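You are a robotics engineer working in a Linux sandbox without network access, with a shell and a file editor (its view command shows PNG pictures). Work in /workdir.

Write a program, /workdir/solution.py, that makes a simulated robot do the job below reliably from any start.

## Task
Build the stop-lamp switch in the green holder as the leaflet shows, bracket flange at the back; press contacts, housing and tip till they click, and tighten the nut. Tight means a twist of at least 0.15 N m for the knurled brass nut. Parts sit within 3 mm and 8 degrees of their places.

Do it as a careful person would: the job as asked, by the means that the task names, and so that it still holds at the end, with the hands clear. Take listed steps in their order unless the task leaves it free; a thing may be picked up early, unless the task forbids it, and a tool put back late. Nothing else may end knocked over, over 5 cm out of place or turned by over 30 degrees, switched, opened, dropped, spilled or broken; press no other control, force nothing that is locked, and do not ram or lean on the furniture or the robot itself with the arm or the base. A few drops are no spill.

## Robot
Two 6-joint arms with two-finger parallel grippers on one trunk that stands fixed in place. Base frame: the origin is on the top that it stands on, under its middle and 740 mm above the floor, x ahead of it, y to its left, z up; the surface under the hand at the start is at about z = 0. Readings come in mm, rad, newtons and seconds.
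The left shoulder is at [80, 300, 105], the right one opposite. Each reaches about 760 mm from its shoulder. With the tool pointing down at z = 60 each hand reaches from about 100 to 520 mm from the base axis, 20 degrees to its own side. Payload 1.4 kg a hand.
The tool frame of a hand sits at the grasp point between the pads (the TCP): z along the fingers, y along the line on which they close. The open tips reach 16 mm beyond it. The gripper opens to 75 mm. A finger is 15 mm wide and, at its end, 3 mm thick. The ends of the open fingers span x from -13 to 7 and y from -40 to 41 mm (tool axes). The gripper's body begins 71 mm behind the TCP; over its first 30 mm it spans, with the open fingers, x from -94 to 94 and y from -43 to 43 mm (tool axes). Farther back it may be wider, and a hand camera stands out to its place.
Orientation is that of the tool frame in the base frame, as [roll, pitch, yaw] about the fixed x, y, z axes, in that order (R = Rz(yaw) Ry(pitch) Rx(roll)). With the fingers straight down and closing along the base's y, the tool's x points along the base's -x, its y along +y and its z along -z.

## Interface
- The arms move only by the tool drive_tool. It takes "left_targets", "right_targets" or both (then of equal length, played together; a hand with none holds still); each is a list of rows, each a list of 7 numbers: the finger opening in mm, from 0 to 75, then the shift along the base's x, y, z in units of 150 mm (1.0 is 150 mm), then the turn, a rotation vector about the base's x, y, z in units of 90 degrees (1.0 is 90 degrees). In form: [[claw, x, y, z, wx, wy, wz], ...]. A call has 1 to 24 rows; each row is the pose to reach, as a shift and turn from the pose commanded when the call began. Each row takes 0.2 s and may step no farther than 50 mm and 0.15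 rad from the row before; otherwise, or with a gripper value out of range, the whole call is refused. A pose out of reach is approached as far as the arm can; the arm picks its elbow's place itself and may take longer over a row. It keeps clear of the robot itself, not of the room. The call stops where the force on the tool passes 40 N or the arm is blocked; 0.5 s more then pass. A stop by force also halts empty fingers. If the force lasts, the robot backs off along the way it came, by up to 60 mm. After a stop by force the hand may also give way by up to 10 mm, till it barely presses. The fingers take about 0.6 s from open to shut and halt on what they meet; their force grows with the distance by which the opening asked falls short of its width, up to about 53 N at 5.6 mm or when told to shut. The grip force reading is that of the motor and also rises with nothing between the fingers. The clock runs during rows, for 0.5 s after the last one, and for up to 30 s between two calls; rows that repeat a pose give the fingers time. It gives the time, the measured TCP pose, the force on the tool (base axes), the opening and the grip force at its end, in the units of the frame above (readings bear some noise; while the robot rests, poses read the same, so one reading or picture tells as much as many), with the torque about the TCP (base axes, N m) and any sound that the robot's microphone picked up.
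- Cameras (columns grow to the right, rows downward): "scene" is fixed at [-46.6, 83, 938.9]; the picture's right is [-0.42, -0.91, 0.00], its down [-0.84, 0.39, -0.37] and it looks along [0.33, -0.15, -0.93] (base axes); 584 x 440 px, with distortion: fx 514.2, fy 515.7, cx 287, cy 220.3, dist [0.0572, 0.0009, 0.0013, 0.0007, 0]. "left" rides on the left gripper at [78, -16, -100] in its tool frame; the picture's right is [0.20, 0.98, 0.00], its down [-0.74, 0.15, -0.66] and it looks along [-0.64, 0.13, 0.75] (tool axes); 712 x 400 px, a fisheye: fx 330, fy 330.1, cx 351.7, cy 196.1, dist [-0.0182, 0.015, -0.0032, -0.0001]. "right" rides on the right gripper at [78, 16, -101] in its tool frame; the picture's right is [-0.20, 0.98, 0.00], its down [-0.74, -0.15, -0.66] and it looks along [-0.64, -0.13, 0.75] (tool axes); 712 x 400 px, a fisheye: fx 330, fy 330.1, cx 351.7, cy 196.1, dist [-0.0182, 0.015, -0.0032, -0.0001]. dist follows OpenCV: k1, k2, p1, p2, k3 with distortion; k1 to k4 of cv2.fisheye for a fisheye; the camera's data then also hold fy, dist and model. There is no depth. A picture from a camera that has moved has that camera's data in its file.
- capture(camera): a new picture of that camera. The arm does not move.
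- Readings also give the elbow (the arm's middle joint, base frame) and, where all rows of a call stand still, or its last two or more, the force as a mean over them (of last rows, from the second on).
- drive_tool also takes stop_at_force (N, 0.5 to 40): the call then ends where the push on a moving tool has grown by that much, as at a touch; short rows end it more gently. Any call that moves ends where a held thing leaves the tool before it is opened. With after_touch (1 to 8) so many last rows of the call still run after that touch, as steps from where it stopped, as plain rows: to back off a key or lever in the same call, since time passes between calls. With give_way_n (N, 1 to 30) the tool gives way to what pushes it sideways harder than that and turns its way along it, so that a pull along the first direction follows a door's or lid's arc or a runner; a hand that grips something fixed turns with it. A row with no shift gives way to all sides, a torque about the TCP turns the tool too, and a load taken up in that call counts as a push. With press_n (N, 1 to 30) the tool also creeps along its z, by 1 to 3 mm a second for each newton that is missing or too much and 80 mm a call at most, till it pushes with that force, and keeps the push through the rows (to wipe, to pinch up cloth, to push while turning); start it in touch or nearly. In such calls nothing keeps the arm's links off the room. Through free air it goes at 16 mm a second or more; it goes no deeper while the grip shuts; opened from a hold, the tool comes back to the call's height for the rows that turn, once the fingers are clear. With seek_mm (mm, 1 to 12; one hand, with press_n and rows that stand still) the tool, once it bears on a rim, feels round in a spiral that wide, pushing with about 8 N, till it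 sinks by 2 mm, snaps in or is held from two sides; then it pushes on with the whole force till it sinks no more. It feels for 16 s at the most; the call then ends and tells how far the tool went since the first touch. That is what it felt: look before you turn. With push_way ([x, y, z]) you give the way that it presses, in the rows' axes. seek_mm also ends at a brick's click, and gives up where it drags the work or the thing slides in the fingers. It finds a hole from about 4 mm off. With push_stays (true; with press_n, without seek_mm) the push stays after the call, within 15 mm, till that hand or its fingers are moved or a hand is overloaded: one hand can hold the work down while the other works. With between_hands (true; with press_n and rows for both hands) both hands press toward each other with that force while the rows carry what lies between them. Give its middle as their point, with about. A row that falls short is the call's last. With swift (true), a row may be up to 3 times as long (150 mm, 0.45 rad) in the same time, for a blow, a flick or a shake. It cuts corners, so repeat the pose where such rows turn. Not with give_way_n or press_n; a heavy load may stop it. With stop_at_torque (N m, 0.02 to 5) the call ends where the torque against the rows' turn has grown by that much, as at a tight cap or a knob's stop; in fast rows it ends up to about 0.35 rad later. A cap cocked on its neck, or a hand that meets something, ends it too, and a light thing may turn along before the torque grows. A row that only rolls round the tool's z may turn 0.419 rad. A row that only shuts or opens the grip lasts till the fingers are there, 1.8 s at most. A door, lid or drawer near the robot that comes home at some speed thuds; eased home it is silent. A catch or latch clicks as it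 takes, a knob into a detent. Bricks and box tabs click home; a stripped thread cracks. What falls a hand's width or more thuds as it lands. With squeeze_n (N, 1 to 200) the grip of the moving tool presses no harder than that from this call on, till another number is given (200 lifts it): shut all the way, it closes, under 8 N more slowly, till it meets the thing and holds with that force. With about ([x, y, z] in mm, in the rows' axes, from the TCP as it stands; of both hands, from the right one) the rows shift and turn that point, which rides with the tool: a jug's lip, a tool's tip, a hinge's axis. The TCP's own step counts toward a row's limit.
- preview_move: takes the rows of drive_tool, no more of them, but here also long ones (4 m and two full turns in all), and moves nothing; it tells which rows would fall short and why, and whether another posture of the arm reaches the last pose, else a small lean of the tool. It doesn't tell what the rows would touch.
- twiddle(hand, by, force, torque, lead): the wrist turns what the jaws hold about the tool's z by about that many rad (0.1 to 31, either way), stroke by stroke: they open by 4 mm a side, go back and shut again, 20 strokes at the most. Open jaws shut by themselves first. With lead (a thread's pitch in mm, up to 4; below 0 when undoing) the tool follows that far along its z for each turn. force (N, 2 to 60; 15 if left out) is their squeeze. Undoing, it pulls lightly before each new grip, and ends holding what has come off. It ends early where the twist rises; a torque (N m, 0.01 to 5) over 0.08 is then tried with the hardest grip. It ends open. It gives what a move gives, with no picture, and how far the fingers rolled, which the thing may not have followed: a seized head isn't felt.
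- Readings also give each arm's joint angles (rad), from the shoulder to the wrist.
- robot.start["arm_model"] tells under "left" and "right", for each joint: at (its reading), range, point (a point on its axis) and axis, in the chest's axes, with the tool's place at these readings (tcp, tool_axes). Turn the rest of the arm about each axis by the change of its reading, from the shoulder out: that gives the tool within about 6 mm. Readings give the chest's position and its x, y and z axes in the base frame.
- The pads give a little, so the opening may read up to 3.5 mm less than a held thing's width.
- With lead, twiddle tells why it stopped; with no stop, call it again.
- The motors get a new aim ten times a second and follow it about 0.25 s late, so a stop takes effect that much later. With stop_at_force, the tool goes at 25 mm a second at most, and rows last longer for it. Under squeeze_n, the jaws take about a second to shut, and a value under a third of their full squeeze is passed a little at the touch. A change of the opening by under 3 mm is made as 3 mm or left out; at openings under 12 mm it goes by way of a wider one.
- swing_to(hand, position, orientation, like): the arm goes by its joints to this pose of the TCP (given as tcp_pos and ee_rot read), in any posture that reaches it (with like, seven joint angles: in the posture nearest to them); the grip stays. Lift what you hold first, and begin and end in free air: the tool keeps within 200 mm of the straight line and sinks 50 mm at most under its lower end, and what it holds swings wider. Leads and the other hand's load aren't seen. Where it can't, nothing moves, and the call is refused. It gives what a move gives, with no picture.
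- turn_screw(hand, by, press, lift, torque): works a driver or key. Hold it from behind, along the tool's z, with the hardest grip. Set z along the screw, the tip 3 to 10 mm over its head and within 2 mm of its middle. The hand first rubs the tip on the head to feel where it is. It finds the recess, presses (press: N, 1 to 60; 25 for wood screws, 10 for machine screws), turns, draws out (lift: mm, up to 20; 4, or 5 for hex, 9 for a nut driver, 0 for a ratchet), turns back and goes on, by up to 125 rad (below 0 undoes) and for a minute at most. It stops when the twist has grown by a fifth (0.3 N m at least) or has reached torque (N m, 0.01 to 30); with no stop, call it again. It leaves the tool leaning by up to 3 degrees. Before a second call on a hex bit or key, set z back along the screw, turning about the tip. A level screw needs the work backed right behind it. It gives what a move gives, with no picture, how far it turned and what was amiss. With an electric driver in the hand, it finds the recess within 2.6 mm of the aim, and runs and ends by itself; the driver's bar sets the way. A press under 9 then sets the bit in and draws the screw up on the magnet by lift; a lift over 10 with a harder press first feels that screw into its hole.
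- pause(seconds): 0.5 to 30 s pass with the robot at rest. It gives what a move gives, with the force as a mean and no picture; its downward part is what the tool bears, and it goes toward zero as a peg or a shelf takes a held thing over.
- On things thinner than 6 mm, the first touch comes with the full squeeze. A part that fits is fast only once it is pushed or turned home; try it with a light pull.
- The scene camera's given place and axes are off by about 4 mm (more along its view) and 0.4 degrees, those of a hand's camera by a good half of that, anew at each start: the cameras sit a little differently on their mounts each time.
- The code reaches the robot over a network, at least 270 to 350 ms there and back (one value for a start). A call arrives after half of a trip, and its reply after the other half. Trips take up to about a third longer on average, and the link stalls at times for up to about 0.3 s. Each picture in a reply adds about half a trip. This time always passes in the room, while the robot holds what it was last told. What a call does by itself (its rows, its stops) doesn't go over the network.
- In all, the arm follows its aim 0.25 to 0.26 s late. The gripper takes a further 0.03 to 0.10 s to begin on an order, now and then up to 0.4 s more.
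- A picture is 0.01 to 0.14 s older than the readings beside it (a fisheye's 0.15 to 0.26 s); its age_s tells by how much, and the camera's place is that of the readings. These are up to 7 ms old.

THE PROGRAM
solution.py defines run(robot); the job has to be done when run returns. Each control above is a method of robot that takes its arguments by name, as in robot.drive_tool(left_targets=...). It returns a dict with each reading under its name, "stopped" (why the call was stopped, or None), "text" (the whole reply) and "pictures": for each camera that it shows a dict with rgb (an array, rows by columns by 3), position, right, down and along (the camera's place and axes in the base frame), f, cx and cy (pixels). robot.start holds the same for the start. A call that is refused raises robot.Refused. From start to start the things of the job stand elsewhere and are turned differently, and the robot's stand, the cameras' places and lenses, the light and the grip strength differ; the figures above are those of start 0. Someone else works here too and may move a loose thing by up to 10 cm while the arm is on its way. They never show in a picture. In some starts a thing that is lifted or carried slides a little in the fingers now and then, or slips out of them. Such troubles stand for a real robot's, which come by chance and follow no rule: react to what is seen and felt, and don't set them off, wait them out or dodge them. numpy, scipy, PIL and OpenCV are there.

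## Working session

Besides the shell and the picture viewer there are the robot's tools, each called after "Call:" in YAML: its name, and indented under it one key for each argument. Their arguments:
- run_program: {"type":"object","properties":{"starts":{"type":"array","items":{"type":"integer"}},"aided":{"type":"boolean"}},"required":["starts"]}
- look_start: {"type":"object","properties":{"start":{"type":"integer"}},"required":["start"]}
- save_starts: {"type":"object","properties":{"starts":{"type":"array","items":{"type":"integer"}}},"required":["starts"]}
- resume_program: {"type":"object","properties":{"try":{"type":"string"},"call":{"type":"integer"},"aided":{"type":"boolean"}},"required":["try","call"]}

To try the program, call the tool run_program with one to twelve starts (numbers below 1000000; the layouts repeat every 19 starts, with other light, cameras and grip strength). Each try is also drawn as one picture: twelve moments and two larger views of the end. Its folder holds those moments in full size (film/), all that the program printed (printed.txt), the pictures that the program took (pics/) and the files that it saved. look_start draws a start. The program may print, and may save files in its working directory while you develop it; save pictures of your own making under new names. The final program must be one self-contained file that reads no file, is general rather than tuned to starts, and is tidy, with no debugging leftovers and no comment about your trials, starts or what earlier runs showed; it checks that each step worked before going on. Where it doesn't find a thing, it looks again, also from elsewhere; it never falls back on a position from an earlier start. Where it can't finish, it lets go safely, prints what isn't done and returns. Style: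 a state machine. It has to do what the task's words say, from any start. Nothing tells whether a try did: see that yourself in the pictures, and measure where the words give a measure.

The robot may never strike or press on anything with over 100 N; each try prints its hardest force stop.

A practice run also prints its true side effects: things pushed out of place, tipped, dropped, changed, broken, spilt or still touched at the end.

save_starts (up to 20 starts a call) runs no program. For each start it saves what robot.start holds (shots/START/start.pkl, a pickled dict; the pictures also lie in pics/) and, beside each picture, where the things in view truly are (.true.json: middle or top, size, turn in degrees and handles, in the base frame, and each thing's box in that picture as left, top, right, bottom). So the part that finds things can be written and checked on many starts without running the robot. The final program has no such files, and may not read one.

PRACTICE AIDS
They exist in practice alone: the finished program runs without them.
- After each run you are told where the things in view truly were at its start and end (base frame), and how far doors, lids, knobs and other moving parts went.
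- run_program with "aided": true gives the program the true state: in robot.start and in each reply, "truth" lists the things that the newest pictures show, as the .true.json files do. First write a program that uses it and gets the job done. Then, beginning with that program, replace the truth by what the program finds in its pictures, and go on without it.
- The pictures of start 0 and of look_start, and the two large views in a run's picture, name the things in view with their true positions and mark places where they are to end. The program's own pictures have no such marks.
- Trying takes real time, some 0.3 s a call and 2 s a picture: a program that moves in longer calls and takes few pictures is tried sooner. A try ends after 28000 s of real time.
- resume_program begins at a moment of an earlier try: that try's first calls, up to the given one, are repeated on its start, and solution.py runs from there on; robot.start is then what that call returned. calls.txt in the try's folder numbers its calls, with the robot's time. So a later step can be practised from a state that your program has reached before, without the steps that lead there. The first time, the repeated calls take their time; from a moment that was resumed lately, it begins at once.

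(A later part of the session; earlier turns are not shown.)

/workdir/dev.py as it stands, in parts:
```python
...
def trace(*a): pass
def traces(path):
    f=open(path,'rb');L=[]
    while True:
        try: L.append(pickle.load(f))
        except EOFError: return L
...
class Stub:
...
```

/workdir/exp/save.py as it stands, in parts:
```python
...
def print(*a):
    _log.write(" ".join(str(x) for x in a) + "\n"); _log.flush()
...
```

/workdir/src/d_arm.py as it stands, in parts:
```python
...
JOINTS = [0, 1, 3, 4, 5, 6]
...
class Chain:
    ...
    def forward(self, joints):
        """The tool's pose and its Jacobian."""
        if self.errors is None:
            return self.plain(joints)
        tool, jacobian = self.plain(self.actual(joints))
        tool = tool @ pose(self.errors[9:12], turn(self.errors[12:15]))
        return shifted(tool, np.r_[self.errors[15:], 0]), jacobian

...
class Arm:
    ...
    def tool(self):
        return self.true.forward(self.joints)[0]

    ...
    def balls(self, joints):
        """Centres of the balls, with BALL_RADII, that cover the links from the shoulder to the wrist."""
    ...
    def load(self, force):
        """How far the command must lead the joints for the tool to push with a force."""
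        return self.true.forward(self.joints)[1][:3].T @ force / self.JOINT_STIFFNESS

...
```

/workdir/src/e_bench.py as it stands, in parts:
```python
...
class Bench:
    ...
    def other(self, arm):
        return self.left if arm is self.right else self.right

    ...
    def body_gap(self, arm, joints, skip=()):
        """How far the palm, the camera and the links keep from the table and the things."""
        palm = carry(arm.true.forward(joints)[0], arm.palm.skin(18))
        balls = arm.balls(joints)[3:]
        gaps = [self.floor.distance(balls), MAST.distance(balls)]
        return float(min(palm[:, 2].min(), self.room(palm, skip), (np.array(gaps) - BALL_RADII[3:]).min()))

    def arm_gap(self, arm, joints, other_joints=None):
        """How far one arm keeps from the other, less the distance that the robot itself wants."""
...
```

```bash
cd /workdir && tail -n +331 src/i_job.py; cat exp/devtail.py
```

```text
                arm.send([arm.command] * 2)
                twists.append(arm.twist - free)
            note("tighten", round(angle / DEG), free, np.array(twists), show(gap(arm.tool, self.nut_tool(angle))))  # dev
            if len(twists) > 2 and np.mean(twists[2:]) > NUT_TWIST:
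                arm.set_grip(NUT_OPENING)
                self.withdraw(arm, 15)
                print(f"nut: tightened with {np.mean(twists[2:]):.2f} N m")
                if self.nut_height() > NUT_DOWN + 1:
                    raise Trouble("it is tight but not down")
                return self.tick_off
        arm.set_grip(NUT_OPENING)
        return self.run_down

    def tick_off(self):
        self.done.append(self.todo.pop(0).name)
        return self.next_part

    def recover(self):
        """Gets the hands clear and goes on from what is then known."""
        bench = self.bench
        if not self.surveyed:
            for arm in (bench.right, bench.left):
                arm.travel([bench.parking(arm)])
            return self.set_up
        arm = self.hold.arm if self.hold else bench.right
        if self.hold and not self.threaded:
            bench.shunned.append(self.hold.tool)
        if arm.side in bench.held and self.gripping(arm):
            self.withdraw(arm)
            self.jams += 1
            if self.jams % 3 == 0:
                self.goal = None
            return self.carry
        if arm.side in bench.held:
            self.forget_part(carry(self.part(), self.step.kind.centre))
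            del bench.held[arm.side]
        arm.set_grip(max(arm.grip, arm.opening + 5, self.hold.opening if self.hold else 0))
        self.withdraw(arm)
        if self.threaded:
            return self.reach_nut
        self.forget_part()
        return self.audit

    def audit(self):
        """Looks at the holder; loose parts that have left their places go back on the list."""
        bench = self.bench
        views = list(look_round(bench, carry(bench.holder, 35 * Z), 190))
        self.watching = False
        while self.done and views:
            step = STEPS[len(self.done) - 1]
            if step.push or step.name == "nut" or self.in_place(step, views):
                break
            self.todo.insert(0, step)
            self.done.pop()
            self.forget_part()
        return self.find

    def finish(self):
        """Lets go of what a hand still holds and takes both hands away."""
        bench = self.bench
        if self.hold and self.hold.arm.side in bench.held:
            self.withdraw(self.hold.arm)
            self.let_fall()
        for arm in (bench.left, bench.right):
            if "holder" in bench.things:
                self.withdraw(arm)
                bench.go(arm, bench.parking(arm))
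        return None

    # ------------------------------------------------------------------------ looking

    def map_floor(self, views):
        bench = self.bench
        for view in views:
            bench.floor.carve(view)
        for thing in bench.things.values():
            bench.floor.explain(*thing)
        bench.floor.update(bench.holder[0, 3] + 50)

    def forget_part(self, point=None):
        """Drops the known pose of the step's part, but keeps in mind where to look for it."""
        step = self.step
        if step.name in self.bench.things:
            self.last_seen[step.name] = carry(self.bench.things.pop(step.name)[1], step.kind.centre)
        if point is not None:
            self.last_seen[step.name] = point

    def sight(self, arm):
        """The pose of the step's part in a new picture; it has to lie about where it lay."""
        bench, step = self.bench, self.step
        view, old = bench.look(arm), bench.things[step.name][1]
        register(bench, view)
        finder = Finder(bench, view, step.kind, step.name, carry(old, step.kind.centre), 5)
        score, place = finder.judge(finder.slide(old)[1])
        middle = carry(place, step.kind.centre)
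        place = shifted(place, view.at_height(view.project(middle), carry(old, step.kind.centre)[2]) - middle)
        note("sight", round(score, 2), show(gap(place, old)))  # dev
        snap(self, [view], [(step.kind.shape, place)])  # dev
        if score < (0.28 if norm(gap(place, old)[:3]) < 1.5 else 0.45):
            raise Trouble("it isn't where it was")
        bench.put(step.name, step.kind.shape, place)
        return place

    def gripping(self, arm):
        return arm.opening > max(1.0, 0.3 * self.hold.grip.width)

    def grip(self):
        """The grip that the hand has, as last measured."""
        return Grip(inverse(self.bench.held[self.hold.arm.side][1]), self.hold.grip.width)

    def weigh(self, arm, views):
        """Measures how the part sits in the fingers."""
        bench, step = self.bench, self.step
        if not self.gripping(arm):
            raise Trouble("it has left the fingers")
        tool, place = arm.tool, arm.tool @ bench.held[arm.side][1]
        pivot, others = carry(tool, (TIP - 3) * Z) - place[:3, 3], bench.near(place[:3, 3], 150)
        fits = []
        for slack in (0.7 * len(views), 3, 5):
            firmness = stiffness([slack, 0.6, slack], [0.04, 0.05 * slack, 0.03], tool[:3, :3], pivot)
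            fits.append(hunt(views, step.kind, place, firmness, others))
            fit = fits[-1]; note("weigh", len(views), round(fit.agreement, 2), round(fit.colour, 2), fit.count, show(gap(inverse(tool) @ fit.pose, inverse(tool) @ place)), arm.opening)  # dev
            if fits[-1].agreement > 0.55:
                break
        fit = max(fits, key=lambda fit: fit.agreement - 0.05 * fits.index(fit))
        snap(self, views, [(step.kind.shape, fit.pose)])  # dev
        if fit.agreement > 0.3:
            bench.held[arm.side] = (step.kind.shape, inverse(tool) @ fit.pose)

    def watch(self):
        """Pictures of the holder from the right hand and, if it is there, from the left."""
        bench, views = self.bench, []
        for arm in (bench.right, bench.left)[:1 + self.watching]:
            view = bench.look(arm)
            if register(bench, view, ("holder",)) or arm is bench.right:
                views.append(view)
        return views

    def observe(self):
        """Measures the held part and the parts that it has to meet."""
        bench, step = self.bench, self.step
        views = self.watch()
        for name in sorted({step.host} | {gate[1] for gate in step.gates}):
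            if name != "holder":
                shape, place = bench.things[name]
                others = bench.near(place[:3, 3], 90, (name,)) + bench.loads()
                fit = fit_thing(views, shape, place, stiffness([0.4, 0.4, 0.2], 0.01), others, NARROW)
                note("host", name, round(fit.agreement, 2), fit.count, show(gap(fit.pose, place)))  # dev
                bench.put(name, shape, fit.pose)
        self.weigh(bench.right, views)

    def in_place(self, step, views, sure=False):
        """Measures a part at its seat; whether it sits there."""
        bench, seat = self.bench, self.seat(step)
        firmness = stiffness([1, 1, 2.5], [0.05, 0.05, 0.05 if step.kind.fold else 0.002])
        fit = hunt(views, step.kind, seat, firmness, bench.near(seat[:3, 3], 60, (step.name,)))
        note("check", step.name, round(fit.agreement, 2), round(fit.colour, 2), fit.count, show(gap(fit.pose, seat)), show_pose(bench, fit.pose))  # dev
        snap(self, views, [(step.kind.shape, fit.pose)])  # dev
        off = np.abs(gap(fit.pose, seat))
        sits = fit.agreement > 0.35 and fit.colour > 0.3 and norm(off[:2]) < 2.5 and off[2] < 2 and off[3:].max() < 9 * DEG
        bench.put(step.name, step.kind.shape, fit.pose if sits or not sure else seat)
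        return sits or sure

    # ------------------------------------------------------------------------ where the part belongs

    def seat(self, step=None):
        """The pose in which a step's part belongs, on its host as that stands."""
        things, step = self.bench.things, step or self.step
        frame = things["housing" if "housing" in self.done else "base" if self.done else "holder"][1]
        yaw = heading(self.bench.holder[:3, 0])
        yaw += wrap(heading(frame[:3, 0]) - yaw, np.pi)
        return pose(self.point_of(step.host, step.seat), turn(Z * (yaw + step.yaw)))

    def point_of(self, name, point):
        return carry(self.bench.things[name][1], point)

    def gates(self):
        """For each gate, how far above the seat the part meets it, and the part's pose there."""
        seat, result = self.seat(), []
        for height, name, point in self.step.gates:
            place = pose(self.point_of(name, point) - height * Z, seat[:3, :3])
            result.append((place[2, 3] - seat[2, 3], place @ self.hold.twin))
        return result

    def seat_site(self):
        step, seat = self.step, self.seat()
        rise = self.point_of(*step.gates[0][1:])[2] - seat[2, 3]
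        return Site(step.name, step.kind, seat, rise + 9, step.drop, final=True, lean_cost=3 if step.push else 1.5)

    # ------------------------------------------------------------------------ the nut

    def nut_tool(self, angle):
        """The tool's pose on the nut, an angle into a stroke."""
        place, arm = self.bench.things["nut"][1], self.bench.right
        yaw = heading(place[:3, 3] - arm.base) + STROKE / 2 - angle
        return pose(place[:3, 3] + (TIP + 2.5) * Z, turn(Z * yaw) @ FINGERS_DOWN)

    def grip_nut(self, squeeze):
        arm = self.bench.right
        arm.glide(self.nut_tool(-0.04), 0.7)
        arm.settle(self.nut_tool(0), 1.3)
        arm.set_grip(0, squeeze_n=squeeze)

    def nut_height(self):
        """Measures how high the nut stands on the housing."""
        bench, kind = self.bench, self.step.kind
        views, old = self.watch(), bench.things["nut"][1]
        fit = hunt(views, kind, old, stiffness([0.3, 0.3, 1.2], [0.02, 0.02, 0.002]), bench.near(old[:3, 3], 60, ("nut",)))
        height = carry(inverse(bench.things["housing"][1]), fit.pose[:3, 3])[2]
        snap(self, views, [(kind.shape, fit.pose)])  # dev
        bench.put("nut", kind.shape, pose(self.point_of("housing", height * Z), old[:3, :3]))
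        return height

    # ------------------------------------------------------------------------ moving

    def part(self):
        arm = self.hold.arm
        return arm.tool @ self.bench.held[arm.side][1]

    def approach(self, arm, tool, lift):
        """Goes through free air to a posture well above a pose of the tool."""
        bench, over = self.bench, arm.reach(shifted(tool, lift * Z))
        rise = max(14, bench.ceiling + 16 - carry(shifted(tool, lift * Z), FINGER_ENDS)[:, 2].min())
        goal = None if over is None else bench.raised(arm, over, rise)
        if goal is None or not bench.go(arm, goal):
            raise Trouble("the way there is blocked")

    def withdraw(self, arm, least=0):
        """Lifts the hand straight up, clear of what stands round it."""
        bench = self.bench
        ends = carry(arm.tool, FINGER_ENDS)
        tops = [carry(place, np.vstack(shape.corners))[:, 2].max()
                for shape, place in bench.near(ends.mean(axis=0), 25, ("mast",))]
        rise = max([bench.ceiling] + tops) + 12 - ends[:, 2].min()
        arm.glide(shifted(arm.tool, max(rise, least) * Z))

    def rise(self):
        """How far the held part is above its seat."""
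        return self.part()[2, 3] - self.seat()[2, 3]

    def move_part(self, place, trust=0.6):
        arm = self.hold.arm
        arm.glide(place @ inverse(self.bench.held[arm.side][1]), trust)
        moved(place, self.part(), arm.force)  # dev

    def sink(self, place, first, last, stride, trust=0.0):
        """Lowers the part from one height above a pose to another; False where something holds it up.

        Misses are made up for only while the part is still above the pose.
        """
        count = int(np.ceil(max(0, first - last) / stride))
        for height in np.linspace(last, first, count + 1)[::-1]:
            self.move_part(shifted(place, height * Z), trust * (height > 0.5))
            if self.part()[2, 3] - place[2, 3] - height > 1.4:
                return False
        return True

    def let_go(self, place):
        bench, arm = self.bench, self.hold.arm
        arm.set_grip(self.hold.opening)
        del bench.held[arm.side]
        bench.put(self.step.name, self.step.kind.shape, place)
        self.withdraw(arm, 15)


def run(robot):
    Job(robot).run()


# ---- development tail (not part of the final program)
import pickle, os, sys, time, io, traceback
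np.set_printoptions(precision=2, suppress=True, linewidth=200)
_log = None
class Dev: moves = []; calls = 0; n = 0; state = ""; job = None; stop = None; ck = 0; snaps = True; truth = None
def note(*a):
    global _log
    if _log is None: _log = open(Dev.logname if hasattr(Dev, "logname") else "log.txt", "a")
    if Dev.moves: m, Dev.moves = Dev.moves, []; note("moves", " ".join(m))
    _log.write(f"[{Dev.calls}] " + " ".join(str(x) for x in a) + "\n"); _log.flush()
def moved(place, part, force):
    Dev.moves.append("%.0f:%.1f,%.1f,%.1f" % (place[2, 3], *(part[:3, 3] - place[:3, 3])) + ("(%.0fN)" % force[2] if abs(force[2]) > 3 else ""))
def show(g): return "(" + " ".join("%.1f" % v for v in g[:3]) + " | " + " ".join("%.1f" % v for v in g[3:] / DEG) + ")"
def show_pose(bench, p):
    q = inverse(bench.holder) @ p
    return "<%.1f %.1f %.1f t%.0f y%.0f>" % (*q[:3, 3], np.arccos(np.clip(q[2, 2], -1, 1)) / DEG, heading(q[:3, 0]) / DEG)
def show_hold(bench, h):
    t = h.tool
    return "{%s %s c%.1f lean%.0f cl%.0f w%.0f o%.0f d%.1f tip%s}" % (h.arm.side, show_pose(bench, h.place), h.cost, np.arccos(min(1, -t[2, 2])) / DEG, heading(t[:3, 1]) / DEG, h.grip.width, h.opening, h.drop, carry(h.grip.pose, TIP * Z).round(1))
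def overlay(view, things, centre, half, size=300, others=()):
    sc = size / (2 * half); c = view.project(centre); x0, y0 = c - half
    M = np.array([[sc, 0, -x0 * sc], [0, sc, -y0 * sc]])
    o = cv2.warpAffine(view.rgb[..., ::-1], M, (size, size), flags=cv2.INTER_CUBIC); raw = o.copy()
    for s, t in things:
        p, _ = view.seen_edges(s, t, others)
        for u in view.project(carry(t, p)) @ M[:, :2].T + M[:, 2]: cv2.circle(o, (int(u[0] * 8), int(u[1] * 8)), 7, (0, 0, 255), -1, cv2.LINE_AA, 3)
    return np.vstack([raw, o])
def view_data(v):
    return dict(rgb=v.rgb, f=v.focal[0], fy=v.focal[1], cx=v.middle[0], cy=v.middle[1], dist=v.dist, model="fisheye" if v.fisheye else "x",
                position=v.pose[:3, 3], right=v.pose[:3, 0], down=v.pose[:3, 1], along=v.pose[:3, 2])
def snap(job, views, things):
    if not Dev.snaps: return
    os.makedirs("snap", exist_ok=True); shape, place = things[0]
    c = carry(place, np.vstack(shape.corners)); mid = (c.min(0) + c.max(0)) / 2; r = max(14, 0.75 * norm(np.ptp(c, axis=0)))
    others = [t for t in job.bench.near(mid, 90) if t[0] is not shape or norm(t[1][:3, 3] - place[:3, 3]) > 8]
    name = "snap/%04d_%s_%s" % (Dev.calls, job.step.name.replace(" ", ""), Dev.state)
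    cv2.imwrite(name + ".jpg", np.hstack([overlay(v, things, mid, r * v.scale_at(mid), others=others) for v in views]), [1, 90])
    dump(dict(views=views, things=dict(job.bench.things), part=things[0], held=dict(job.bench.held)), name + ".pkl")
def _registry():
    g = globals(); reg = {}
    for k, v in list(g.items()):
        if isinstance(v, Shape) or (isinstance(v, type) and v.__module__ == Shape.__module__): reg[k] = v
    for k, K in KINDS.items():
        reg["kind " + k] = K; reg.setdefault("shape " + k, K.shape)
    for s in STEPS: reg["step " + s.name] = s
    return reg
class _P(pickle.Pickler):
    def __init__(s, f, arms=True): super().__init__(f); s.ids = {id(v): k for k, v in reversed(_registry().items())}; s.arms = arms
    def persistent_id(s, o):
        if isinstance(o, Proxy): return "robot"
        if isinstance(o, Arm) and not s.arms: return "none"
        if isinstance(o, View): return ("view", view_data(o), {k: v for k, v in o.__dict__.items() if k not in ("tints", "rgb", "blind")})
        return s.ids.get(id(o))
class _U(pickle.Unpickler):
    def persistent_load(s, k):
        if k == "robot": return s.robot
        if k == "none": return None
        if isinstance(k, tuple):
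            v = View(k[1]); v.__dict__.update(k[2]); return v
        return s.reg[k]
def dump(o, path, arms=False):
    with open(path, "wb") as f: _P(f, arms).dump(o)
def load(path, robot=None):
    u = _U(open(path, "rb")); u.robot = robot; u.reg = _registry(); return u.load()
def trace(arm, batch):
    with open("trace.pkl", "ab") as f: pickle.dump(dict(call=Dev.calls, side=arm.side, state=Dev.state, before=arm.command, batch=np.array(batch), read=arm.read, way=arm.way, reply={k: v for k, v in arm.reply.items() if k != "pictures"}), f)
class Done(BaseException): pass
def checkpoint(job, state):
    Dev.state = state.__name__; Dev.job = job
    name = job.todo[0].name.replace(" ", "") if job.todo else "end"
    if Dev.state in ("find", "insert", "recover", "finish", "survey", "put_down", "tighten", "audit", "let_fall"): note("==", Dev.state, name, "t=%.0f cpu=%.0f" % (job.bench.right.reply["t"], time.process_time()))
    if Dev.snaps and Dev.state not in ("run_down", "tick_off", "next_part", "release"):
        os.makedirs("ck", exist_ok=True)
        dump(dict(job=job, state=Dev.state, calls=Dev.calls), "ck/%04d_%s_%s.pkl" % (Dev.calls, name, Dev.state), True)
    if Dev.stop and Dev.stop(name, Dev.state): raise Done()
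class Proxy:
    def __init__(s, robot): s.r, s.start, s.Refused = robot, robot.start, robot.Refused
    def __getattr__(s, k):
        f = getattr(s.r, k)
        def call(**kw):
            Dev.calls += 1
            r = f(**kw)
            if r.get("stopped"): note("STOPPED", k, r["stopped"])
            extra = {a: b for a, b in r.items() if not a.startswith(("left_", "right_", "chest", "right joints", "left joints")) and a not in ("t", "text", "pictures", "stopped", "truth", "taken")}
            if extra: note("EXTRA", k, extra)
            return r
        return call
def run(robot):
    cfg = {}; os.makedirs("ck", exist_ok=True)
    exec(open("/workdir/exp/cfg.py").read(), globals(), cfg)
    Dev.stop = cfg.get("stop"); p = Proxy(robot)
    try:
        if "arm_model" not in robot.start or robot.start["t"] > 0:
            d = load(cfg["resume"], p); job = d["job"]; Dev.calls = d["calls"]
            if "hook" in cfg: cfg["hook"](job)
            for a in (job.bench.right, job.bench.left): a.__dict__.setdefault("sounds", "")
            job.run(getattr(job, cfg.get("state") or d["state"]))
        else:
            Job(p).run()
    except Done: pass
    except Exception:
        note(traceback.format_exc()); print(traceback.format_exc()[-900:])
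```

```bash
cd /workdir && : > exp/cfg.py && ls -ld --time-style=full-iso runs/021_start2*/ck/0000* runs/021_start2*/log.txt | awk '{print $7,$9}'; cat lg build.sh ed.py; cat dev.py | head -80; python3 - <<'E'
import json,glob
for i in range(19):
    f=glob.glob(f'shots/{i}/pics/*scene.true.json') or glob.glob(f'shots/{i}/**/*scene*.true.json',recursive=True)
    d=json.load(open(f[0]))
    t=d if isinstance(d,list) else d.get('things',d)
    if i==0: print(t[:2])
    print(i,[(x['name'][:12],x.get('yaw'),x.get('tilt')) for x in t if 'contact' in x['name'] or 'rack' in x['name']])
E
```

```text
14:00:00.438975877 runs/021_start20/ck/0000_base_set_up.pkl
14:31:13.317752684 runs/021_start20/log.txt
14:00:01.889218547 runs/021_start21/ck/0000_base_set_up.pkl
14:12:07.448415643 runs/021_start21/log.txt
14:00:25.081586634 runs/021_start22/ck/0000_base_set_up.pkl
14:15:24.529301415 runs/021_start22/log.txt
13:59:59.151113022 runs/021_start23/ck/0000_base_set_up.pkl
14:12:55.226602283 runs/021_start23/log.txt
14:00:01.616393201 runs/021_start24/ck/0000_base_set_up.pkl
14:26:06.977788904 runs/021_start24/log.txt
14:00:22.180393837 runs/021_start25/ck/0000_base_set_up.pkl
14:25:41.232951767 runs/021_start25/log.txt
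#!/bin/bash
# lg RUN [start]: log of a run
cat /workdir/runs/$1_start${2:-*}/log.txt | cut -c1-${W:-330}
#!/bin/bash
# build.sh [exp file]: concatenates src into solution.py, plus an optional development tail
cd /workdir; cat src/*.py "$@" > solution.py; python3 -m py_compile solution.py && rm -rf __pycache__/solution*
def sub(f,a,b,c=1):
    f='/workdir/src/'+f if '/' not in f else f
    s=open(f).read(); assert a in s,(f,a); open(f,'w').write(s.replace(a,b,c))
def between(f,a,b,new):
    f='/workdir/src/'+f if '/' not in f else f
    s=open(f).read(); i=s.index(a); j=s.index(b,i+1) if b else len(s); open(f,'w').write(s[:i]+new+s[j:])
import glob,pickle,json,sys,time
for f in sorted(glob.glob('/workdir/src/*.py'))+['/workdir/exp/devtail.py']: exec(compile(open(f).read(),f,'exec'))
from tools import grid
Dev.logname='/dev/stdout';Dev.snaps=False
def note(*a): print(*a)
def truth(n):
    T={}
    for f in glob.glob(f'/workdir/shots/{n%19}/pics/*.true.json'):
        for t in json.load(open(f))['things']: T[t['name'].split()[-1] if 'switch plunger' not in t['name'] else 'x']=t
    return T
def trace(*a): pass
def traces(path):
    f=open(path,'rb');L=[]
    while True:
        try: L.append(pickle.load(f))
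        except EOFError: return L
def plot(series,w=1200,h=190,step=5):
    im=np.full((h,w,3),255,np.uint8);lo=min(np.min(s) for s,_ in series);hi=max(np.max(s) for s,_ in series)
    Y=lambda v:h-6-(v-lo)/(hi-lo+1e-9)*(h-12)
    for g in np.arange(np.ceil(lo/step)*step,hi,step): cv2.line(im,(0,int(Y(g))),(w,int(Y(g))),(200,200,200) if g else (120,120,120),1)
    for s,c in series:
        P=np.int32(np.c_[np.linspace(6,w-6,len(s)),Y(np.array(s))]*8);cv2.polylines(im,[P],False,c,1,cv2.LINE_AA,3)
        for p in P: cv2.circle(im,tuple(map(int,p)),14,c,-1,cv2.LINE_AA,3)
    im[-1]=0;return im
def bundle(make, p0, obs, free_pose=(0.6,0.01), it=6, reaches=(3,2.5,2,1.6,1.6,1.6), sd=1.0):
    """obs: list of (views, place, others); fits params of make(params)->Shape (same point count not needed)."""
    p=np.array(p0,float); places=[o[1] for o in obs]
    for reach in reaches:
        S=make(p); rows=[];rhs=[];n=len(p);N=n+6*len(obs)
        D=[]
        for k in range(n):
            q=p.copy();q[k]+=0.01;D.append(make(q))
        ag=[]
        for j,(views,_,others) in enumerate(obs):
            T=places[j]
            for v in views:
                eye=carry(inverse(T),v.eye);P,Tn=S.edges(eye)
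                dP=[]
                for Sk in D:
                    Pk=Sk.edges(eye)[0]
                    if len(Pk)!=len(P): Pk=Pk[cKDTree(Pk).query(P)[1]];dd=(Pk-P)/0.01;dd[np.linalg.norm(dd,axis=1)>2]=0
                    else: dd=(Pk-P)/0.01
                    dP.append(dd)
                keep=~S.hides(P,eye)&v.shows(v.project(carry(T,P)))&~v.hidden(carry(T,P),others)
                if keep.sum()<4: continue
                w,off,wt,sl,cl=edge_terms(v,T,P[keep],Tn[keep],reach)
                R=np.zeros((len(w),N))
                for k in range(n): R[:,k]=((dP[k][keep]@T[:3,:3].T)*sl).sum(1)
                R[:,n+6*j:n+6*j+6]=np.c_[sl,np.cross(w-T[:3,3],sl)]
                s=np.sqrt(wt)/0.6;rows.append(R*s[:,None]);rhs.append(off*s);ag.append(np.mean(cl*(np.abs(off)<.8)))
        A=np.vstack(rows);b=np.concatenate(rhs);H=A.T@A;g=A.T@b
        H[:n,:n]+=np.eye(n)/sd**2;g[:n]-=(p-p0)/sd**2
        for j in range(len(obs)):
            F=free_pose if isinstance(free_pose,np.ndarray) else stiffness(*free_pose);s=slice(n+6*j,n+6*j+6);H[s,s]+=F;g[s]-=F@gap(places[j],obs[j][1])
        x=np.linalg.solve(H,g);p=p+x[:n];places=[nudged(T,x[n+6*j:n+6*j+6]) for j,T in enumerate(places)]
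    print('params',p.round(2),'\n    sd',np.sqrt(np.diag(np.linalg.inv(H))[:n]).round(2),'agree %.2f'%np.mean(ag))
    return p,places
class Stub:
    start=None; Refused=Exception
def fingers_on(v,fing,c,half,size=450):
    im=overlay(v,[],c,half*v.scale_at(c),size)[:size].copy(); sc=size/(2*half*v.scale_at(c)); o=v.project(c)-half*v.scale_at(c)
    for s,T in fing:
        for u in (v.project(carry(T,s.points))-o)*sc: cv2.circle(im,(int(u[0]*8),int(u[1]*8)),9,(0,255,255),-1,cv2.LINE_AA,3)
    return im
from PIL import Image
def pic(path):
    d=json.load(open(path.replace('.png','.json'))); d['rgb']=np.array(Image.open(path).convert('RGB')); return View(d)
[{'name': 'white terminal base', 'centre': [326.0, 42.0, 14.0], 'size': [34.0, 28.0, 28.0], 'yaw': -48.0, 'tilt': 0, 'foot_top_z': [0.0, 28.0], 'box': [216, 214, 236, 235]}, {'name': 'steel spring', 'centre': [312.0, -24.0, 7.0], 'size': [8.0, 8.0, 14.0], 'yaw': 172.0, 'tilt': 0, 'foot_top_z': [0.0, 14.0], 'box': [258, 215, 263, 221]}]
0 [('pedal bracke', 18.0, 34)]
1 [('pedal bracke', 40.0, 34), ('brass contac', -90.0, 0), ('brass contac', -90.0, 0)]
2 [('pedal bracke', 139.0, 34), ('brass contac', -90.0, 0)]
3 [('pedal bracke', -171.0, 34), ('brass contac', -90.0, 0), ('brass contac', -90.0, 0)]
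4 [('pedal bracke', -68.0, 34)]
5 [('pedal bracke', -159.0, 34)]
6 [('pedal bracke', 20.0, 34)]
7 [('pedal bracke', 136.0, 34)]
8 [('pedal bracke', -97.0, 34), ('brass contac', -90.0, 0)]
9 [('pedal bracke', -47.0, 17), ('brass contac', -90.0, 0)]
10 [('pedal bracke', -159.0, 34)]
11 [('pedal bracke', -79.0, 34), ('brass contac', -90.0, 0)]
12 [('pedal bracke', 166.0, 34), ('brass contac', -90.0, 0), ('brass contac', -90.0, 0)]
13 [('pedal bracke', -143.0, 34), ('brass contac', -90.0, 0), ('brass contac', -90.0, 0)]
14 [('pedal bracke', 51.0, 26)]
15 [('pedal bracke', -81.0, 34), ('brass contac', -90.0, 0)]
16 [('pedal bracke', 18.0, 34), ('brass contac', -90.0, 0)]
17 [('pedal bracke', -126.0, 34)]
18 [('pedal bracke', 9.0, 34), ('brass contac', -90.0, 0), ('brass contac', -90.0, 0)]
```

```bash
cd /workdir && W=230 ./lg 021 20 | grep -v "^\[[0-9]*\] \(register\|locate\|fixture\)" | sed -n 1,75p; ./lg 021 20 | grep "==" | tail -2; python3 - <<'E'
from dev import *
T=traces('runs/021_start20/trace.pkl'); print(T[100]['reply'].keys())
E
```

```text
[2] right mount 0.73 [ 74.05  15.07 -96.08]
[4] left mount 0.74 [ 77.18 -14.17 -98.58]
[68] == survey base t=116 cpu=7
[68] == find base t=116 cpu=40
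[68] plan 0.2 {right <44.9 37.0 0.1 t0 y159> c0.0 lean0 cl159 w28 o37 d0.0 tip[ 0.  -0.8 13. ]} {right <0.0 0.0 11.0 t0 y180> c0.2 lean0 cl-180 w28 o33 d0.0 tip[ 0.  -0.8 13. ]}
[70] sight 0.83 (-0.1 -0.1 -0.0 | -0.2 0.4 0.0)
[71] take 20.1 (-0.4 0.0 0.9 | 0.1 0.1 -0.0)
[72] sight 0.82 (0.2 -0.0 -0.0 | -0.2 -0.4 -0.1)
[74] take 1.0 (-0.3 0.2 0.6 | 0.3 0.1 0.0)
[75] sight 0.73 (0.1 -0.0 0.0 | 0.1 -0.0 -0.2)
[79] take 0.0 (0.1 0.1 -0.0 | 0.0 -0.0 0.0)
[80] shut 27.0 28.1 34.3
[82] weigh 1 0.82 0.37 242 (0.4 -0.3 -0.5 | 0.0 -0.1 0.3) 27.0
[82] carry {right <0.0 0.0 11.0 t0 y180> c0.2 lean0 cl-180 w28 o33 d0.0 tip[ 0.  -0.8 13. ]}
[87] weigh 2 0.81 0.55 445 (0.7 0.4 -1.1 | -0.6 0.0 -0.5) 27.0
[88] moves 32:-1.1,-0.8,-1.3
[88] == insert base t=180 cpu=43
[91] moves 27:0.0,0.1,1.2
[91] weigh 2 0.79 0.49 432 (0.0 0.1 0.1 | -0.1 0.2 -0.1) 27.0
[104] moves 26:0.6,0.7,0.2 25:1.0,0.6,0.8 24:0.1,-0.2,0.3 23:0.1,-0.5,0.0 22:-0.2,-0.5,0.7 21:-0.3,-0.0,0.3 20:-0.1,-0.4,-0.6 19:-0.3,-0.5,0.3 17:-0.4,-0.3,0.0 15:0.2,-0.2,0.4 13:0.2,-0.2,-0.3 12:-0.5,-0.1,0.5(5N) 10:-0.7,0.5,1.9(
[104] sunk to (-0.7 0.5 1.1 | -0.2 0.1 0.2)
[108] check base 0.89 0.91 417 (0.2 0.1 -0.1 | -0.2 -0.6 0.6) <0.2 0.1 10.9 t1 y1>
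[108] == find rightcontact t=203 cpu=44
[108] plan 0.32 {right <-54.9 138.7 5.9 t0 y-180> c0.3 lean0 cl-179 w10 o19 d0.0 tip[ 0.  -0.8 20. ]} {right <0.3 -8.9 15.1 t0 y-179> c0.0 lean0 cl-179 w10 o15 d0.0 tip[ 0.  -0.8 20. ]}
[112] sight 0.76 (0.3 1.8 0.0 | -0.2 -0.4 -1.1)
[114] take 13.0 (-0.4 0.6 -1.2 | 0.3 -0.0 -0.0)
[115] sight 0.8 (-0.1 -1.8 -0.0 | -0.1 0.1 0.6)
[116] take 1.0 (0.4 0.1 0.9 | 0.3 0.1 -0.0)
[117] sight 0.78 (0.4 0.1 0.0 | -0.1 -0.7 -0.4)
[119] take 0.0 (0.4 -0.3 0.4 | -0.1 0.1 0.1)
[120] shut 8.4 9.8 44.8
[122] weigh 1 0.85 0.94 92 (1.5 -0.1 0.7 | -0.4 0.7 0.1) 8.4
[122] carry {right <0.3 -8.9 15.1 t0 y-179> c0.0 lean0 cl-179 w10 o15 d0.0 tip[ 0.  -0.8 20. ]}
[126] host base 0.86 366 (-0.0 0.1 0.0 | 0.1 0.1 0.0)
[126] weigh 2 0.66 0.46 175 (0.6 0.2 -0.9 | -0.1 -0.4 0.2) 8.4
[127] moves 38:1.0,1.2,2.2
[127] == insert rightcontact t=240 cpu=46
[130] moves 33:-1.4,-0.5,-3.0
[130] host base 0.85 331 (-0.0 -0.0 -0.0 | 0.0 0.1 0.0)
[130] weigh 2 0.76 0.92 162 (-0.2 -0.1 0.0 | 0.2 -0.3 0.0) 8.4
[141] moves 29:-0.8,0.2,-0.8 28:-0.5,0.5,-0.6 27:-0.2,-0.1,-0.5 26:-0.1,-0.1,-0.8 25:0.1,0.2,-1.7 21:0.2,-0.3,-0.4 19:0.6,-0.2,-0.7 18:0.8,-0.2,-0.9 16:1.1,-0.1,-0.5(4N) 14:0.9,-0.2,0.9(6N) 13:1.2,-1.1,1.9(7N)
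[141] sunk to (1.2 -1.1 -0.6 | -0.3 -0.0 0.0)
[142] EXTRA drive_tool {'heard': 'snap'}
[142] press 4 [-1.2 -0.7  9.7] (0.7 -1.0 -1.7 | -0.2 -0.0 0.1)
[147] check right contact 0.7 0.92 177 (0.0 -0.2 0.2 | 0.2 0.4 0.0) <0.2 -9.1 15.3 t0 y1>
[147] == find leftcontact t=265 cpu=47
[154] inspect left contact 0.66 <-54.9 173.8 5.9 t0 y-1>
[154] plan 0.36 {right <-54.9 173.8 5.9 t0 y179> c0.1 lean7 cl179 w10 o19 d0.0 tip[ 0.  -1.4 20.1]} {right <0.0 9.1 15.1 t0 y-179> c0.3 lean8 cl-179 w10 o15 d0.0 tip[ 0.  -1.4 20.1]}
[157] sight 0.78 (0.1 2.2 0.0 | 0.0 0.1 1.6)
[159] take 13.7 (-0.5 -0.0 1.3 | 0.1 0.1 -0.3)
[160] sight 0.75 (-0.2 0.4 0.0 | 0.0 0.2 2.6)
[161] take 1.0 (-0.4 0.1 0.6 | -0.0 -0.1 0.2)
[162] sight 0.79 (0.1 0.1 0.0 | 0.1 0.0 -2.1)
[163] take 0.0 (-0.5 -0.1 -0.2 | 0.0 0.0 -0.1)
[164] shut 8.4 9.8 44.6
[166] weigh 1 0.87 0.94 91 (0.2 -0.5 -0.1 | 0.8 0.4 0.1) 8.4
[166] carry {right <0.0 9.1 15.1 t0 y-179> c0.3 lean8 cl-179 w10 o15 d0.0 tip[ 0.  -1.4 20.1]}
[171] host base 0.91 388 (0.3 -0.1 -0.1 | 0.1 0.3 -0.5)
[171] weigh 2 0.75 0.62 164 (1.4 0.2 -0.6 | -0.2 3.1 -0.1) 8.4
[172] moves 38:-0.8,0.1,-0.1
[172] == insert leftcontact t=322 cpu=51
[175] moves 33:-0.6,0.6,-1.4
[175] host base 0.89 336 (0.0 -0.0 -0.1 | -0.1 0.0 -0.2)
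[175] weigh 2 0.81 0.95 169 (-1.6 -0.2 0.7 | -0.2 -3.0 -0.3) 8.4
[188] moves 31:-0.3,0.9,1.0 30:0.2,-1.1,-0.4 29:-0.1,-0.4,-0.2 28:-0.4,-0.9,-0.4 27:0.8,0.1,-0.4 26:1.1,0.1,-1.2 24:0.9,0.2,-1.4 21:0.6,0.5,-0.5 19:1.4,0.2,-0.2 18:1.1,0.1,0.1 16:0.7,0.3,-0.9 14:1.1,-0.2,0.7(7N) 12:1.6,-0.5,2.2(8N
[188] sunk to (1.6 -0.5 -0.3 | 0.0 -0.2 0.2)
[189] press 4 [-2.7 -1.5  8.3] (1.1 0.1 -0.8 | -0.1 -0.0 0.3)
[190] press 8 [ 1.2  1.3 11.6] (0.1 0.4 -1.1 | -0.0 -0.1 0.4)
[191] EXTRA drive_tool {'heard': 'snap'}
[191] press 12 [ 0.7  0.4 13.8] (0.3 -0.1 -2.2 | 0.1 0.0 0.3)
[196] check left contact 0.78 0.94 181 (-0.1 -0.4 0.4 | 0.8 0.3 -0.2) <0.4 8.6 15.4 t1 y-0>
[196] == find spring t=353 cpu=51
[196] plan 2.95 {right <39.5 123.5 -0.2 t1 y-120> c0.1 lean7 cl-120 w8 o17 d0.0 tip[ 0.  -1.1  7.6]} {right <0.5 0.0 29.0 t0 y-180> c2.5 lean8 cl-180 w8 o13 d4.5 tip[ 0.  -1.1  7.6]}
[198] sight 0.79 (-0.6 0.3 -0.0 | 0.4 0.3 0.0)
[199] EXTRA drive_tool {'right hand out of reach, approached as far as the arm can': 'row 9 (row 9: the arm would meet the other arm; short by 5.0 mm and 0.017 rad)'}
[839] == insert tip t=1388 cpu=103
[872] == finish end t=1427 cpu=105
dict_keys(['stopped', 'text', 't', 'left_tcp_pos', 'left_ee_rot', 'left_contact_force', 'left_wrist_torque', 'left_opening', 'left_gripper_force', 'left_joint angles', 'left_elbow', 'right_tcp_pos', 'right_ee_rot', 'right_contact_force', 'right_wrist_torque', 'right_opening', 'right_gripper_force', 'right_joint angles', 'right_elbow', "right joints allow a turn about the tool's z of", 'chest position', 'chest axes'])
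```

```bash
cd /workdir && python3 - <<'E'
from dev import *
import collections
T=traces('runs/021_start20/trace.pkl'); c=collections.Counter(k for t in T for k in t['reply']); print({k:v for k,v in c.items() if v<len(T)},len(T))
for t in T[85:100]: print(t['call'],len(t['batch']),t['reply']['right_contact_force'],t['reply'].get('right_mean force'))
print(T[90]['reply']['text'])
E
W=200 ./lg 021 22 | grep -n "leant" ; W=260 ./lg 021 22 | sed -n '/^\[26[0-9]\]/,/^\[275\]/p' | head -20
```

```text
{"right joints allow a turn about the tool's z of": 618, "left joints allow a turn about the tool's z of": 46, 'left_mean force': 99, 'right_mean force': 99, 'heard': 4, 'right hand out of reach, approached as far as the arm can': 12} 664
138 2 [0.2, 0.0, 0.8] None
139 2 [-0.1, 1.6, 4.2] None
140 2 [-0.3, 1.2, 6.3] None
141 2 [-3.4, -0.1, 7.4] None
142 4 [-1.2, -0.7, 9.7] [-0.45, 1.53, 11.44]
143 5 [-2.8, 0.2, 5.5] None
144 3 [-0.7, -0.2, 1.3] [-0.58, 0.02, 2.21]
145 8 [-1.0, 0.3, -1.9] None
148 14 [2.2, -1.8, 1.5] None
149 19 [1.5, 0.7, 0.0] [1.88, 0.48, 0.58]
151 3 [1.3, 1.0, -0.6] None
153 14 [1.3, -0.5, 0.8] None
155 13 [2.3, -0.1, -0.1] None
156 16 [-3.8, -5.7, -1.6] None
158 8 [-0.6, -0.6, 1.1] None
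t: 260.9
left_tcp_pos: [261.6, 20.2, 86.3]
left_ee_rot: [-2.273, 0.115, -2.848]
left_contact_force: [-0.7, -0.3, 0.2]
left_wrist_torque: [0.04, 0.0, 0.04]
left_opening: 13.5
left_gripper_force: 0.1
left_joint angles: [0.653, -0.201, 0.0, 2.482, 0.058, 1.173, 1.063]
left_elbow: [34.2, 320.0, 364.0]
right_tcp_pos: [323.1, -95.8, 50.8]
right_ee_rot: [3.101, -0.047, -1.537]
right_contact_force: [-2.8, 0.2, 5.5]
right_wrist_torque: [0.07, -0.04, -0.01]
right_opening: 8.4
right_gripper_force: 44.2
right_joint angles: [0.763, 0.428, 0.0, 1.611, 1.164, 1.58, -0.841]
right_elbow: [154.2, -211.0, 345.0]
right joints allow a turn about the tool's z of: [2.967, -1.222]
chest position: [0.2, -0.1, 105.1]
chest axes: [[1.0, 0.0, 0.0001], [0.0, 1.0, 0.0], [-0.0001, 0.0, 1.0]]
116:[213] EXTRA drive_tool {'the left forearm leant on something, up to 30 N': '', 'stops so far': 1, 'stopped in row 3 (right hand)': 'the arm was blocked; the commanded pose is now the measured one'}
188:[270] EXTRA drive_tool {'the right forearm leant on something, up to 10 N': '', 'stops so far': 1}
299:[374] EXTRA drive_tool {'the right forearm leant on something, up to 5 N': '', 'stops so far': 1}
[260] EXTRA drive_tool {'stops so far': 1}
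[261] locate left contact 1 [(0.34, '<-41.1 102.1 5.8 t0 y89>')]
[262] EXTRA drive_tool {'stops so far': 1}
[263] register left 1 0.82 395 (1.0 -2.9 0.9 | 0.1 0.3 0.4)
[263] locate left contact 4 [(0.69, '<-54.2 174.2 6.0 t0 y-0>'), (0.19, '<-41.7 122.6 5.9 t0 y89>'), (0.19, '<-70.7 93.0 5.8 t0 y170>')]
[264] EXTRA drive_tool {'stops so far': 1}
[265] locate left contact 3 [(0.72, '<-54.1 173.4 5.9 t0 y7>'), (0.21, '<-44.0 153.2 5.9 t0 y100>'), (0.09, '<-68.1 139.9 5.9 t0 y120>')]
[266] EXTRA drive_tool {'stops so far': 1}
[267] locate left contact 0 []
[268] EXTRA drive_tool {'stops so far': 1}
[269] register left 1 0.86 393 (1.9 -1.2 1.6 | -0.3 0.3 0.3)
[269] locate left contact 5 [(0.57, '<-54.0 174.7 5.9 t0 y-0>'), (0.22, '<-62.7 172.6 8.1 t84 y180>'), (0.2, '<-61.3 140.0 5.9 t0 y-1>')]
[270] EXTRA drive_tool {'the right forearm leant on something, up to 10 N': '', 'stops so far': 1}
[271] locate left contact 1 [(0.29, '<-67.7 98.2 5.8 t0 y80>')]
[272] EXTRA drive_tool {'stops so far': 1}
[273] locate left contact 1 [(0.68, '<-54.2 180.1 6.0 t0 y0>')]
[274] EXTRA drive_tool {'stops so far': 1}
[275] locate left contact 0 []
```

```bash
cd /workdir && cat > t4.py <<'E'
from dev import *
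T=traces('runs/021_start22/trace.pkl')
ck=sorted(glob.glob('runs/021_start22/ck/*'));print([c.split('/')[-1] for c in ck][-12:])
job=load([c for c in ck if int(c.split('/')[-1][:4])<270][-1],Stub())['job'];b=job.bench
for call in (270,374):
    t=[t for t in T if t['call']==call][0]; arm=getattr(b,t['side']); o=b.other(arm)
    oq=np.array(t['reply'][o.side+'_joint angles'])[JOINTS]
    print(call,t['side'],len(t['batch']),'other',oq, t['reply']['text'][-300:])
    for q in t['batch']:
        bl=arm.balls(q); tool=arm.true.forward(q)[0]
        print(q.round(2),tool[:3,3].round(0),'armgap %.0f'%b.arm_gap(arm,q,oq),'elbow',bl[6].round(0),'wrist',bl[11].round(0),'body %.0f'%b.body_gap(arm,q))
E
python3 t4.py
```

```text
['0175_rightcontact_carry.pkl', '0181_rightcontact_insert.pkl', '0198_rightcontact_press.pkl', '0204_rightcontact_check.pkl', '0206_leftcontact_find.pkl', '0213_leftcontact_recover.pkl', '0215_leftcontact_audit.pkl', '0219_leftcontact_find.pkl', '0304_leftcontact_recover.pkl', '0306_leftcontact_audit.pkl', '0310_leftcontact_find.pkl', '0408_leftcontact_finish.pkl']
270 right 11 other [ 0.61 -0.13  1.99  1.26  1.52  0.87] 339, 0.0, 1.314, 1.48, 1.52, -0.803]
right_elbow: [120.8, -210.9, 354.1]
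right joints allow a turn about the tool's z of: [2.967, -1.222]
the right forearm leant on something, up to 10 N
chest position: [0.1, 0.0, 105.0]
chest axes: [[1.0, 0.0, 0.0], [0.0, 1.0, 0.0], [0.0, 0.0, 1.0]]
stops so far: 1
[ 0.58  0.53  1.26  1.35  1.52 -0.07] [349. -96. 100.] armgap 87 elbow [ 199. -193.  388.] wrist [384. -68. 338.] body 60
[ 0.63  0.51  1.26  1.36  1.52 -0.15] [338. -89. 106.] armgap 67 elbow [ 190. -191.  392.] wrist [369. -56. 345.] body 60
[ 0.67  0.49  1.27  1.38  1.52 -0.24] [328. -82. 113.] armgap 45 elbow [ 181. -188.  395.] wrist [355. -46. 351.] body 60
[ 0.71  0.46  1.28  1.39  1.52 -0.32] [318. -76. 119.] armgap 25 elbow [ 171. -186.  398.] wrist [339. -36. 357.] body 60
[ 0.76  0.44  1.29  1.4   1.52 -0.4 ] [307. -69. 125.] armgap 5 elbow [ 162. -185.  401.] wrist [324. -28. 363.] body 60
[ 0.8   0.42  1.29  1.42  1.52 -0.49] [297. -64. 131.] armgap -13 elbow [ 153. -185.  403.] wrist [308. -20. 369.] body 60
[ 0.84  0.4   1.3   1.43  1.52 -0.57] [287. -58. 136.] armgap -28 elbow [ 144. -185.  406.] wrist [293. -13. 375.] body 60
[ 0.89  0.38  1.31  1.45  1.52 -0.65] [276. -52. 142.] armgap -40 elbow [ 136. -186.  409.] wrist [276.  -8. 380.] body 60
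[ 0.93  0.36  1.32  1.46  1.52 -0.74] [266. -47. 148.] armgap -45 elbow [ 127. -187.  411.] wrist [260.  -3. 386.] body 60
[ 0.97  0.33  1.32  1.48  1.52 -0.82] [255. -42. 153.] armgap -44 elbow [ 119. -189.  413.] wrist [244.   1. 391.] body 60
[ 0.97  0.33  1.32  1.48  1.52 -0.82] [255. -42. 153.] armgap -44 elbow [ 119. -189.  413.] wrist [244.   1. 391.] body 60
374 right 11 other [ 0.61 -0.14  2.    1.25  1.52  0.87] 39, 0.0, 1.318, 1.477, 1.524, -0.805]
right_elbow: [121.1, -210.9, 354.1]
right joints allow a turn about the tool's z of: [2.967, -1.222]
the right forearm leant on something, up to 5 N
chest position: [0.1, 0.0, 105.0]
chest axes: [[1.0, 0.0, 0.0], [0.0, 1.0, 0.0], [0.0, 0.0, 1.0]]
stops so far: 1
[ 0.58  0.53  1.26  1.35  1.52 -0.07] [349. -96. 100.] armgap 87 elbow [ 199. -194.  388.] wrist [383. -68. 338.] body 60
[ 0.63  0.51  1.27  1.36  1.52 -0.15] [338. -89. 106.] armgap 67 elbow [ 190. -191.  392.] wrist [369. -56. 344.] body 60
[ 0.67  0.48  1.27  1.38  1.52 -0.24] [328. -82. 112.] armgap 46 elbow [ 181. -188.  395.] wrist [354. -46. 351.] body 60
[ 0.71  0.46  1.28  1.39  1.52 -0.32] [318. -76. 118.] armgap 25 elbow [ 171. -187.  398.] wrist [339. -37. 357.] body 60
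[ 0.76  0.44  1.29  1.4   1.52 -0.4 ] [307. -70. 124.] armgap 6 elbow [ 162. -185.  401.] wrist [324. -28. 363.] body 60
[ 0.8   0.42  1.3   1.42  1.52 -0.49] [297. -64. 130.] armgap -12 elbow [ 153. -185.  403.] wrist [308. -20. 369.] body 60
[ 0.84  0.4   1.3   1.43  1.52 -0.57] [287. -58. 136.] armgap -28 elbow [ 144. -185.  406.] wrist [292. -13. 374.] body 60
[ 0.89  0.38  1.31  1.45  1.52 -0.65] [276. -53. 142.] armgap -40 elbow [ 136. -186.  409.] wrist [276.  -8. 380.] body 60
[ 0.93  0.36  1.32  1.46  1.52 -0.74] [266. -47. 148.] armgap -46 elbow [ 127. -187.  411.] wrist [260.  -3. 386.] body 60
[ 0.97  0.33  1.33  1.47  1.52 -0.82] [255. -42. 153.] armgap -45 elbow [ 119. -189.  413.] wrist [244.   1. 391.] body 60
[ 0.97  0.33  1.33  1.47  1.52 -0.82] [255. -42. 153.] armgap -45 elbow [ 119. -189.  413.] wrist [244.   1. 391.] body 60
```

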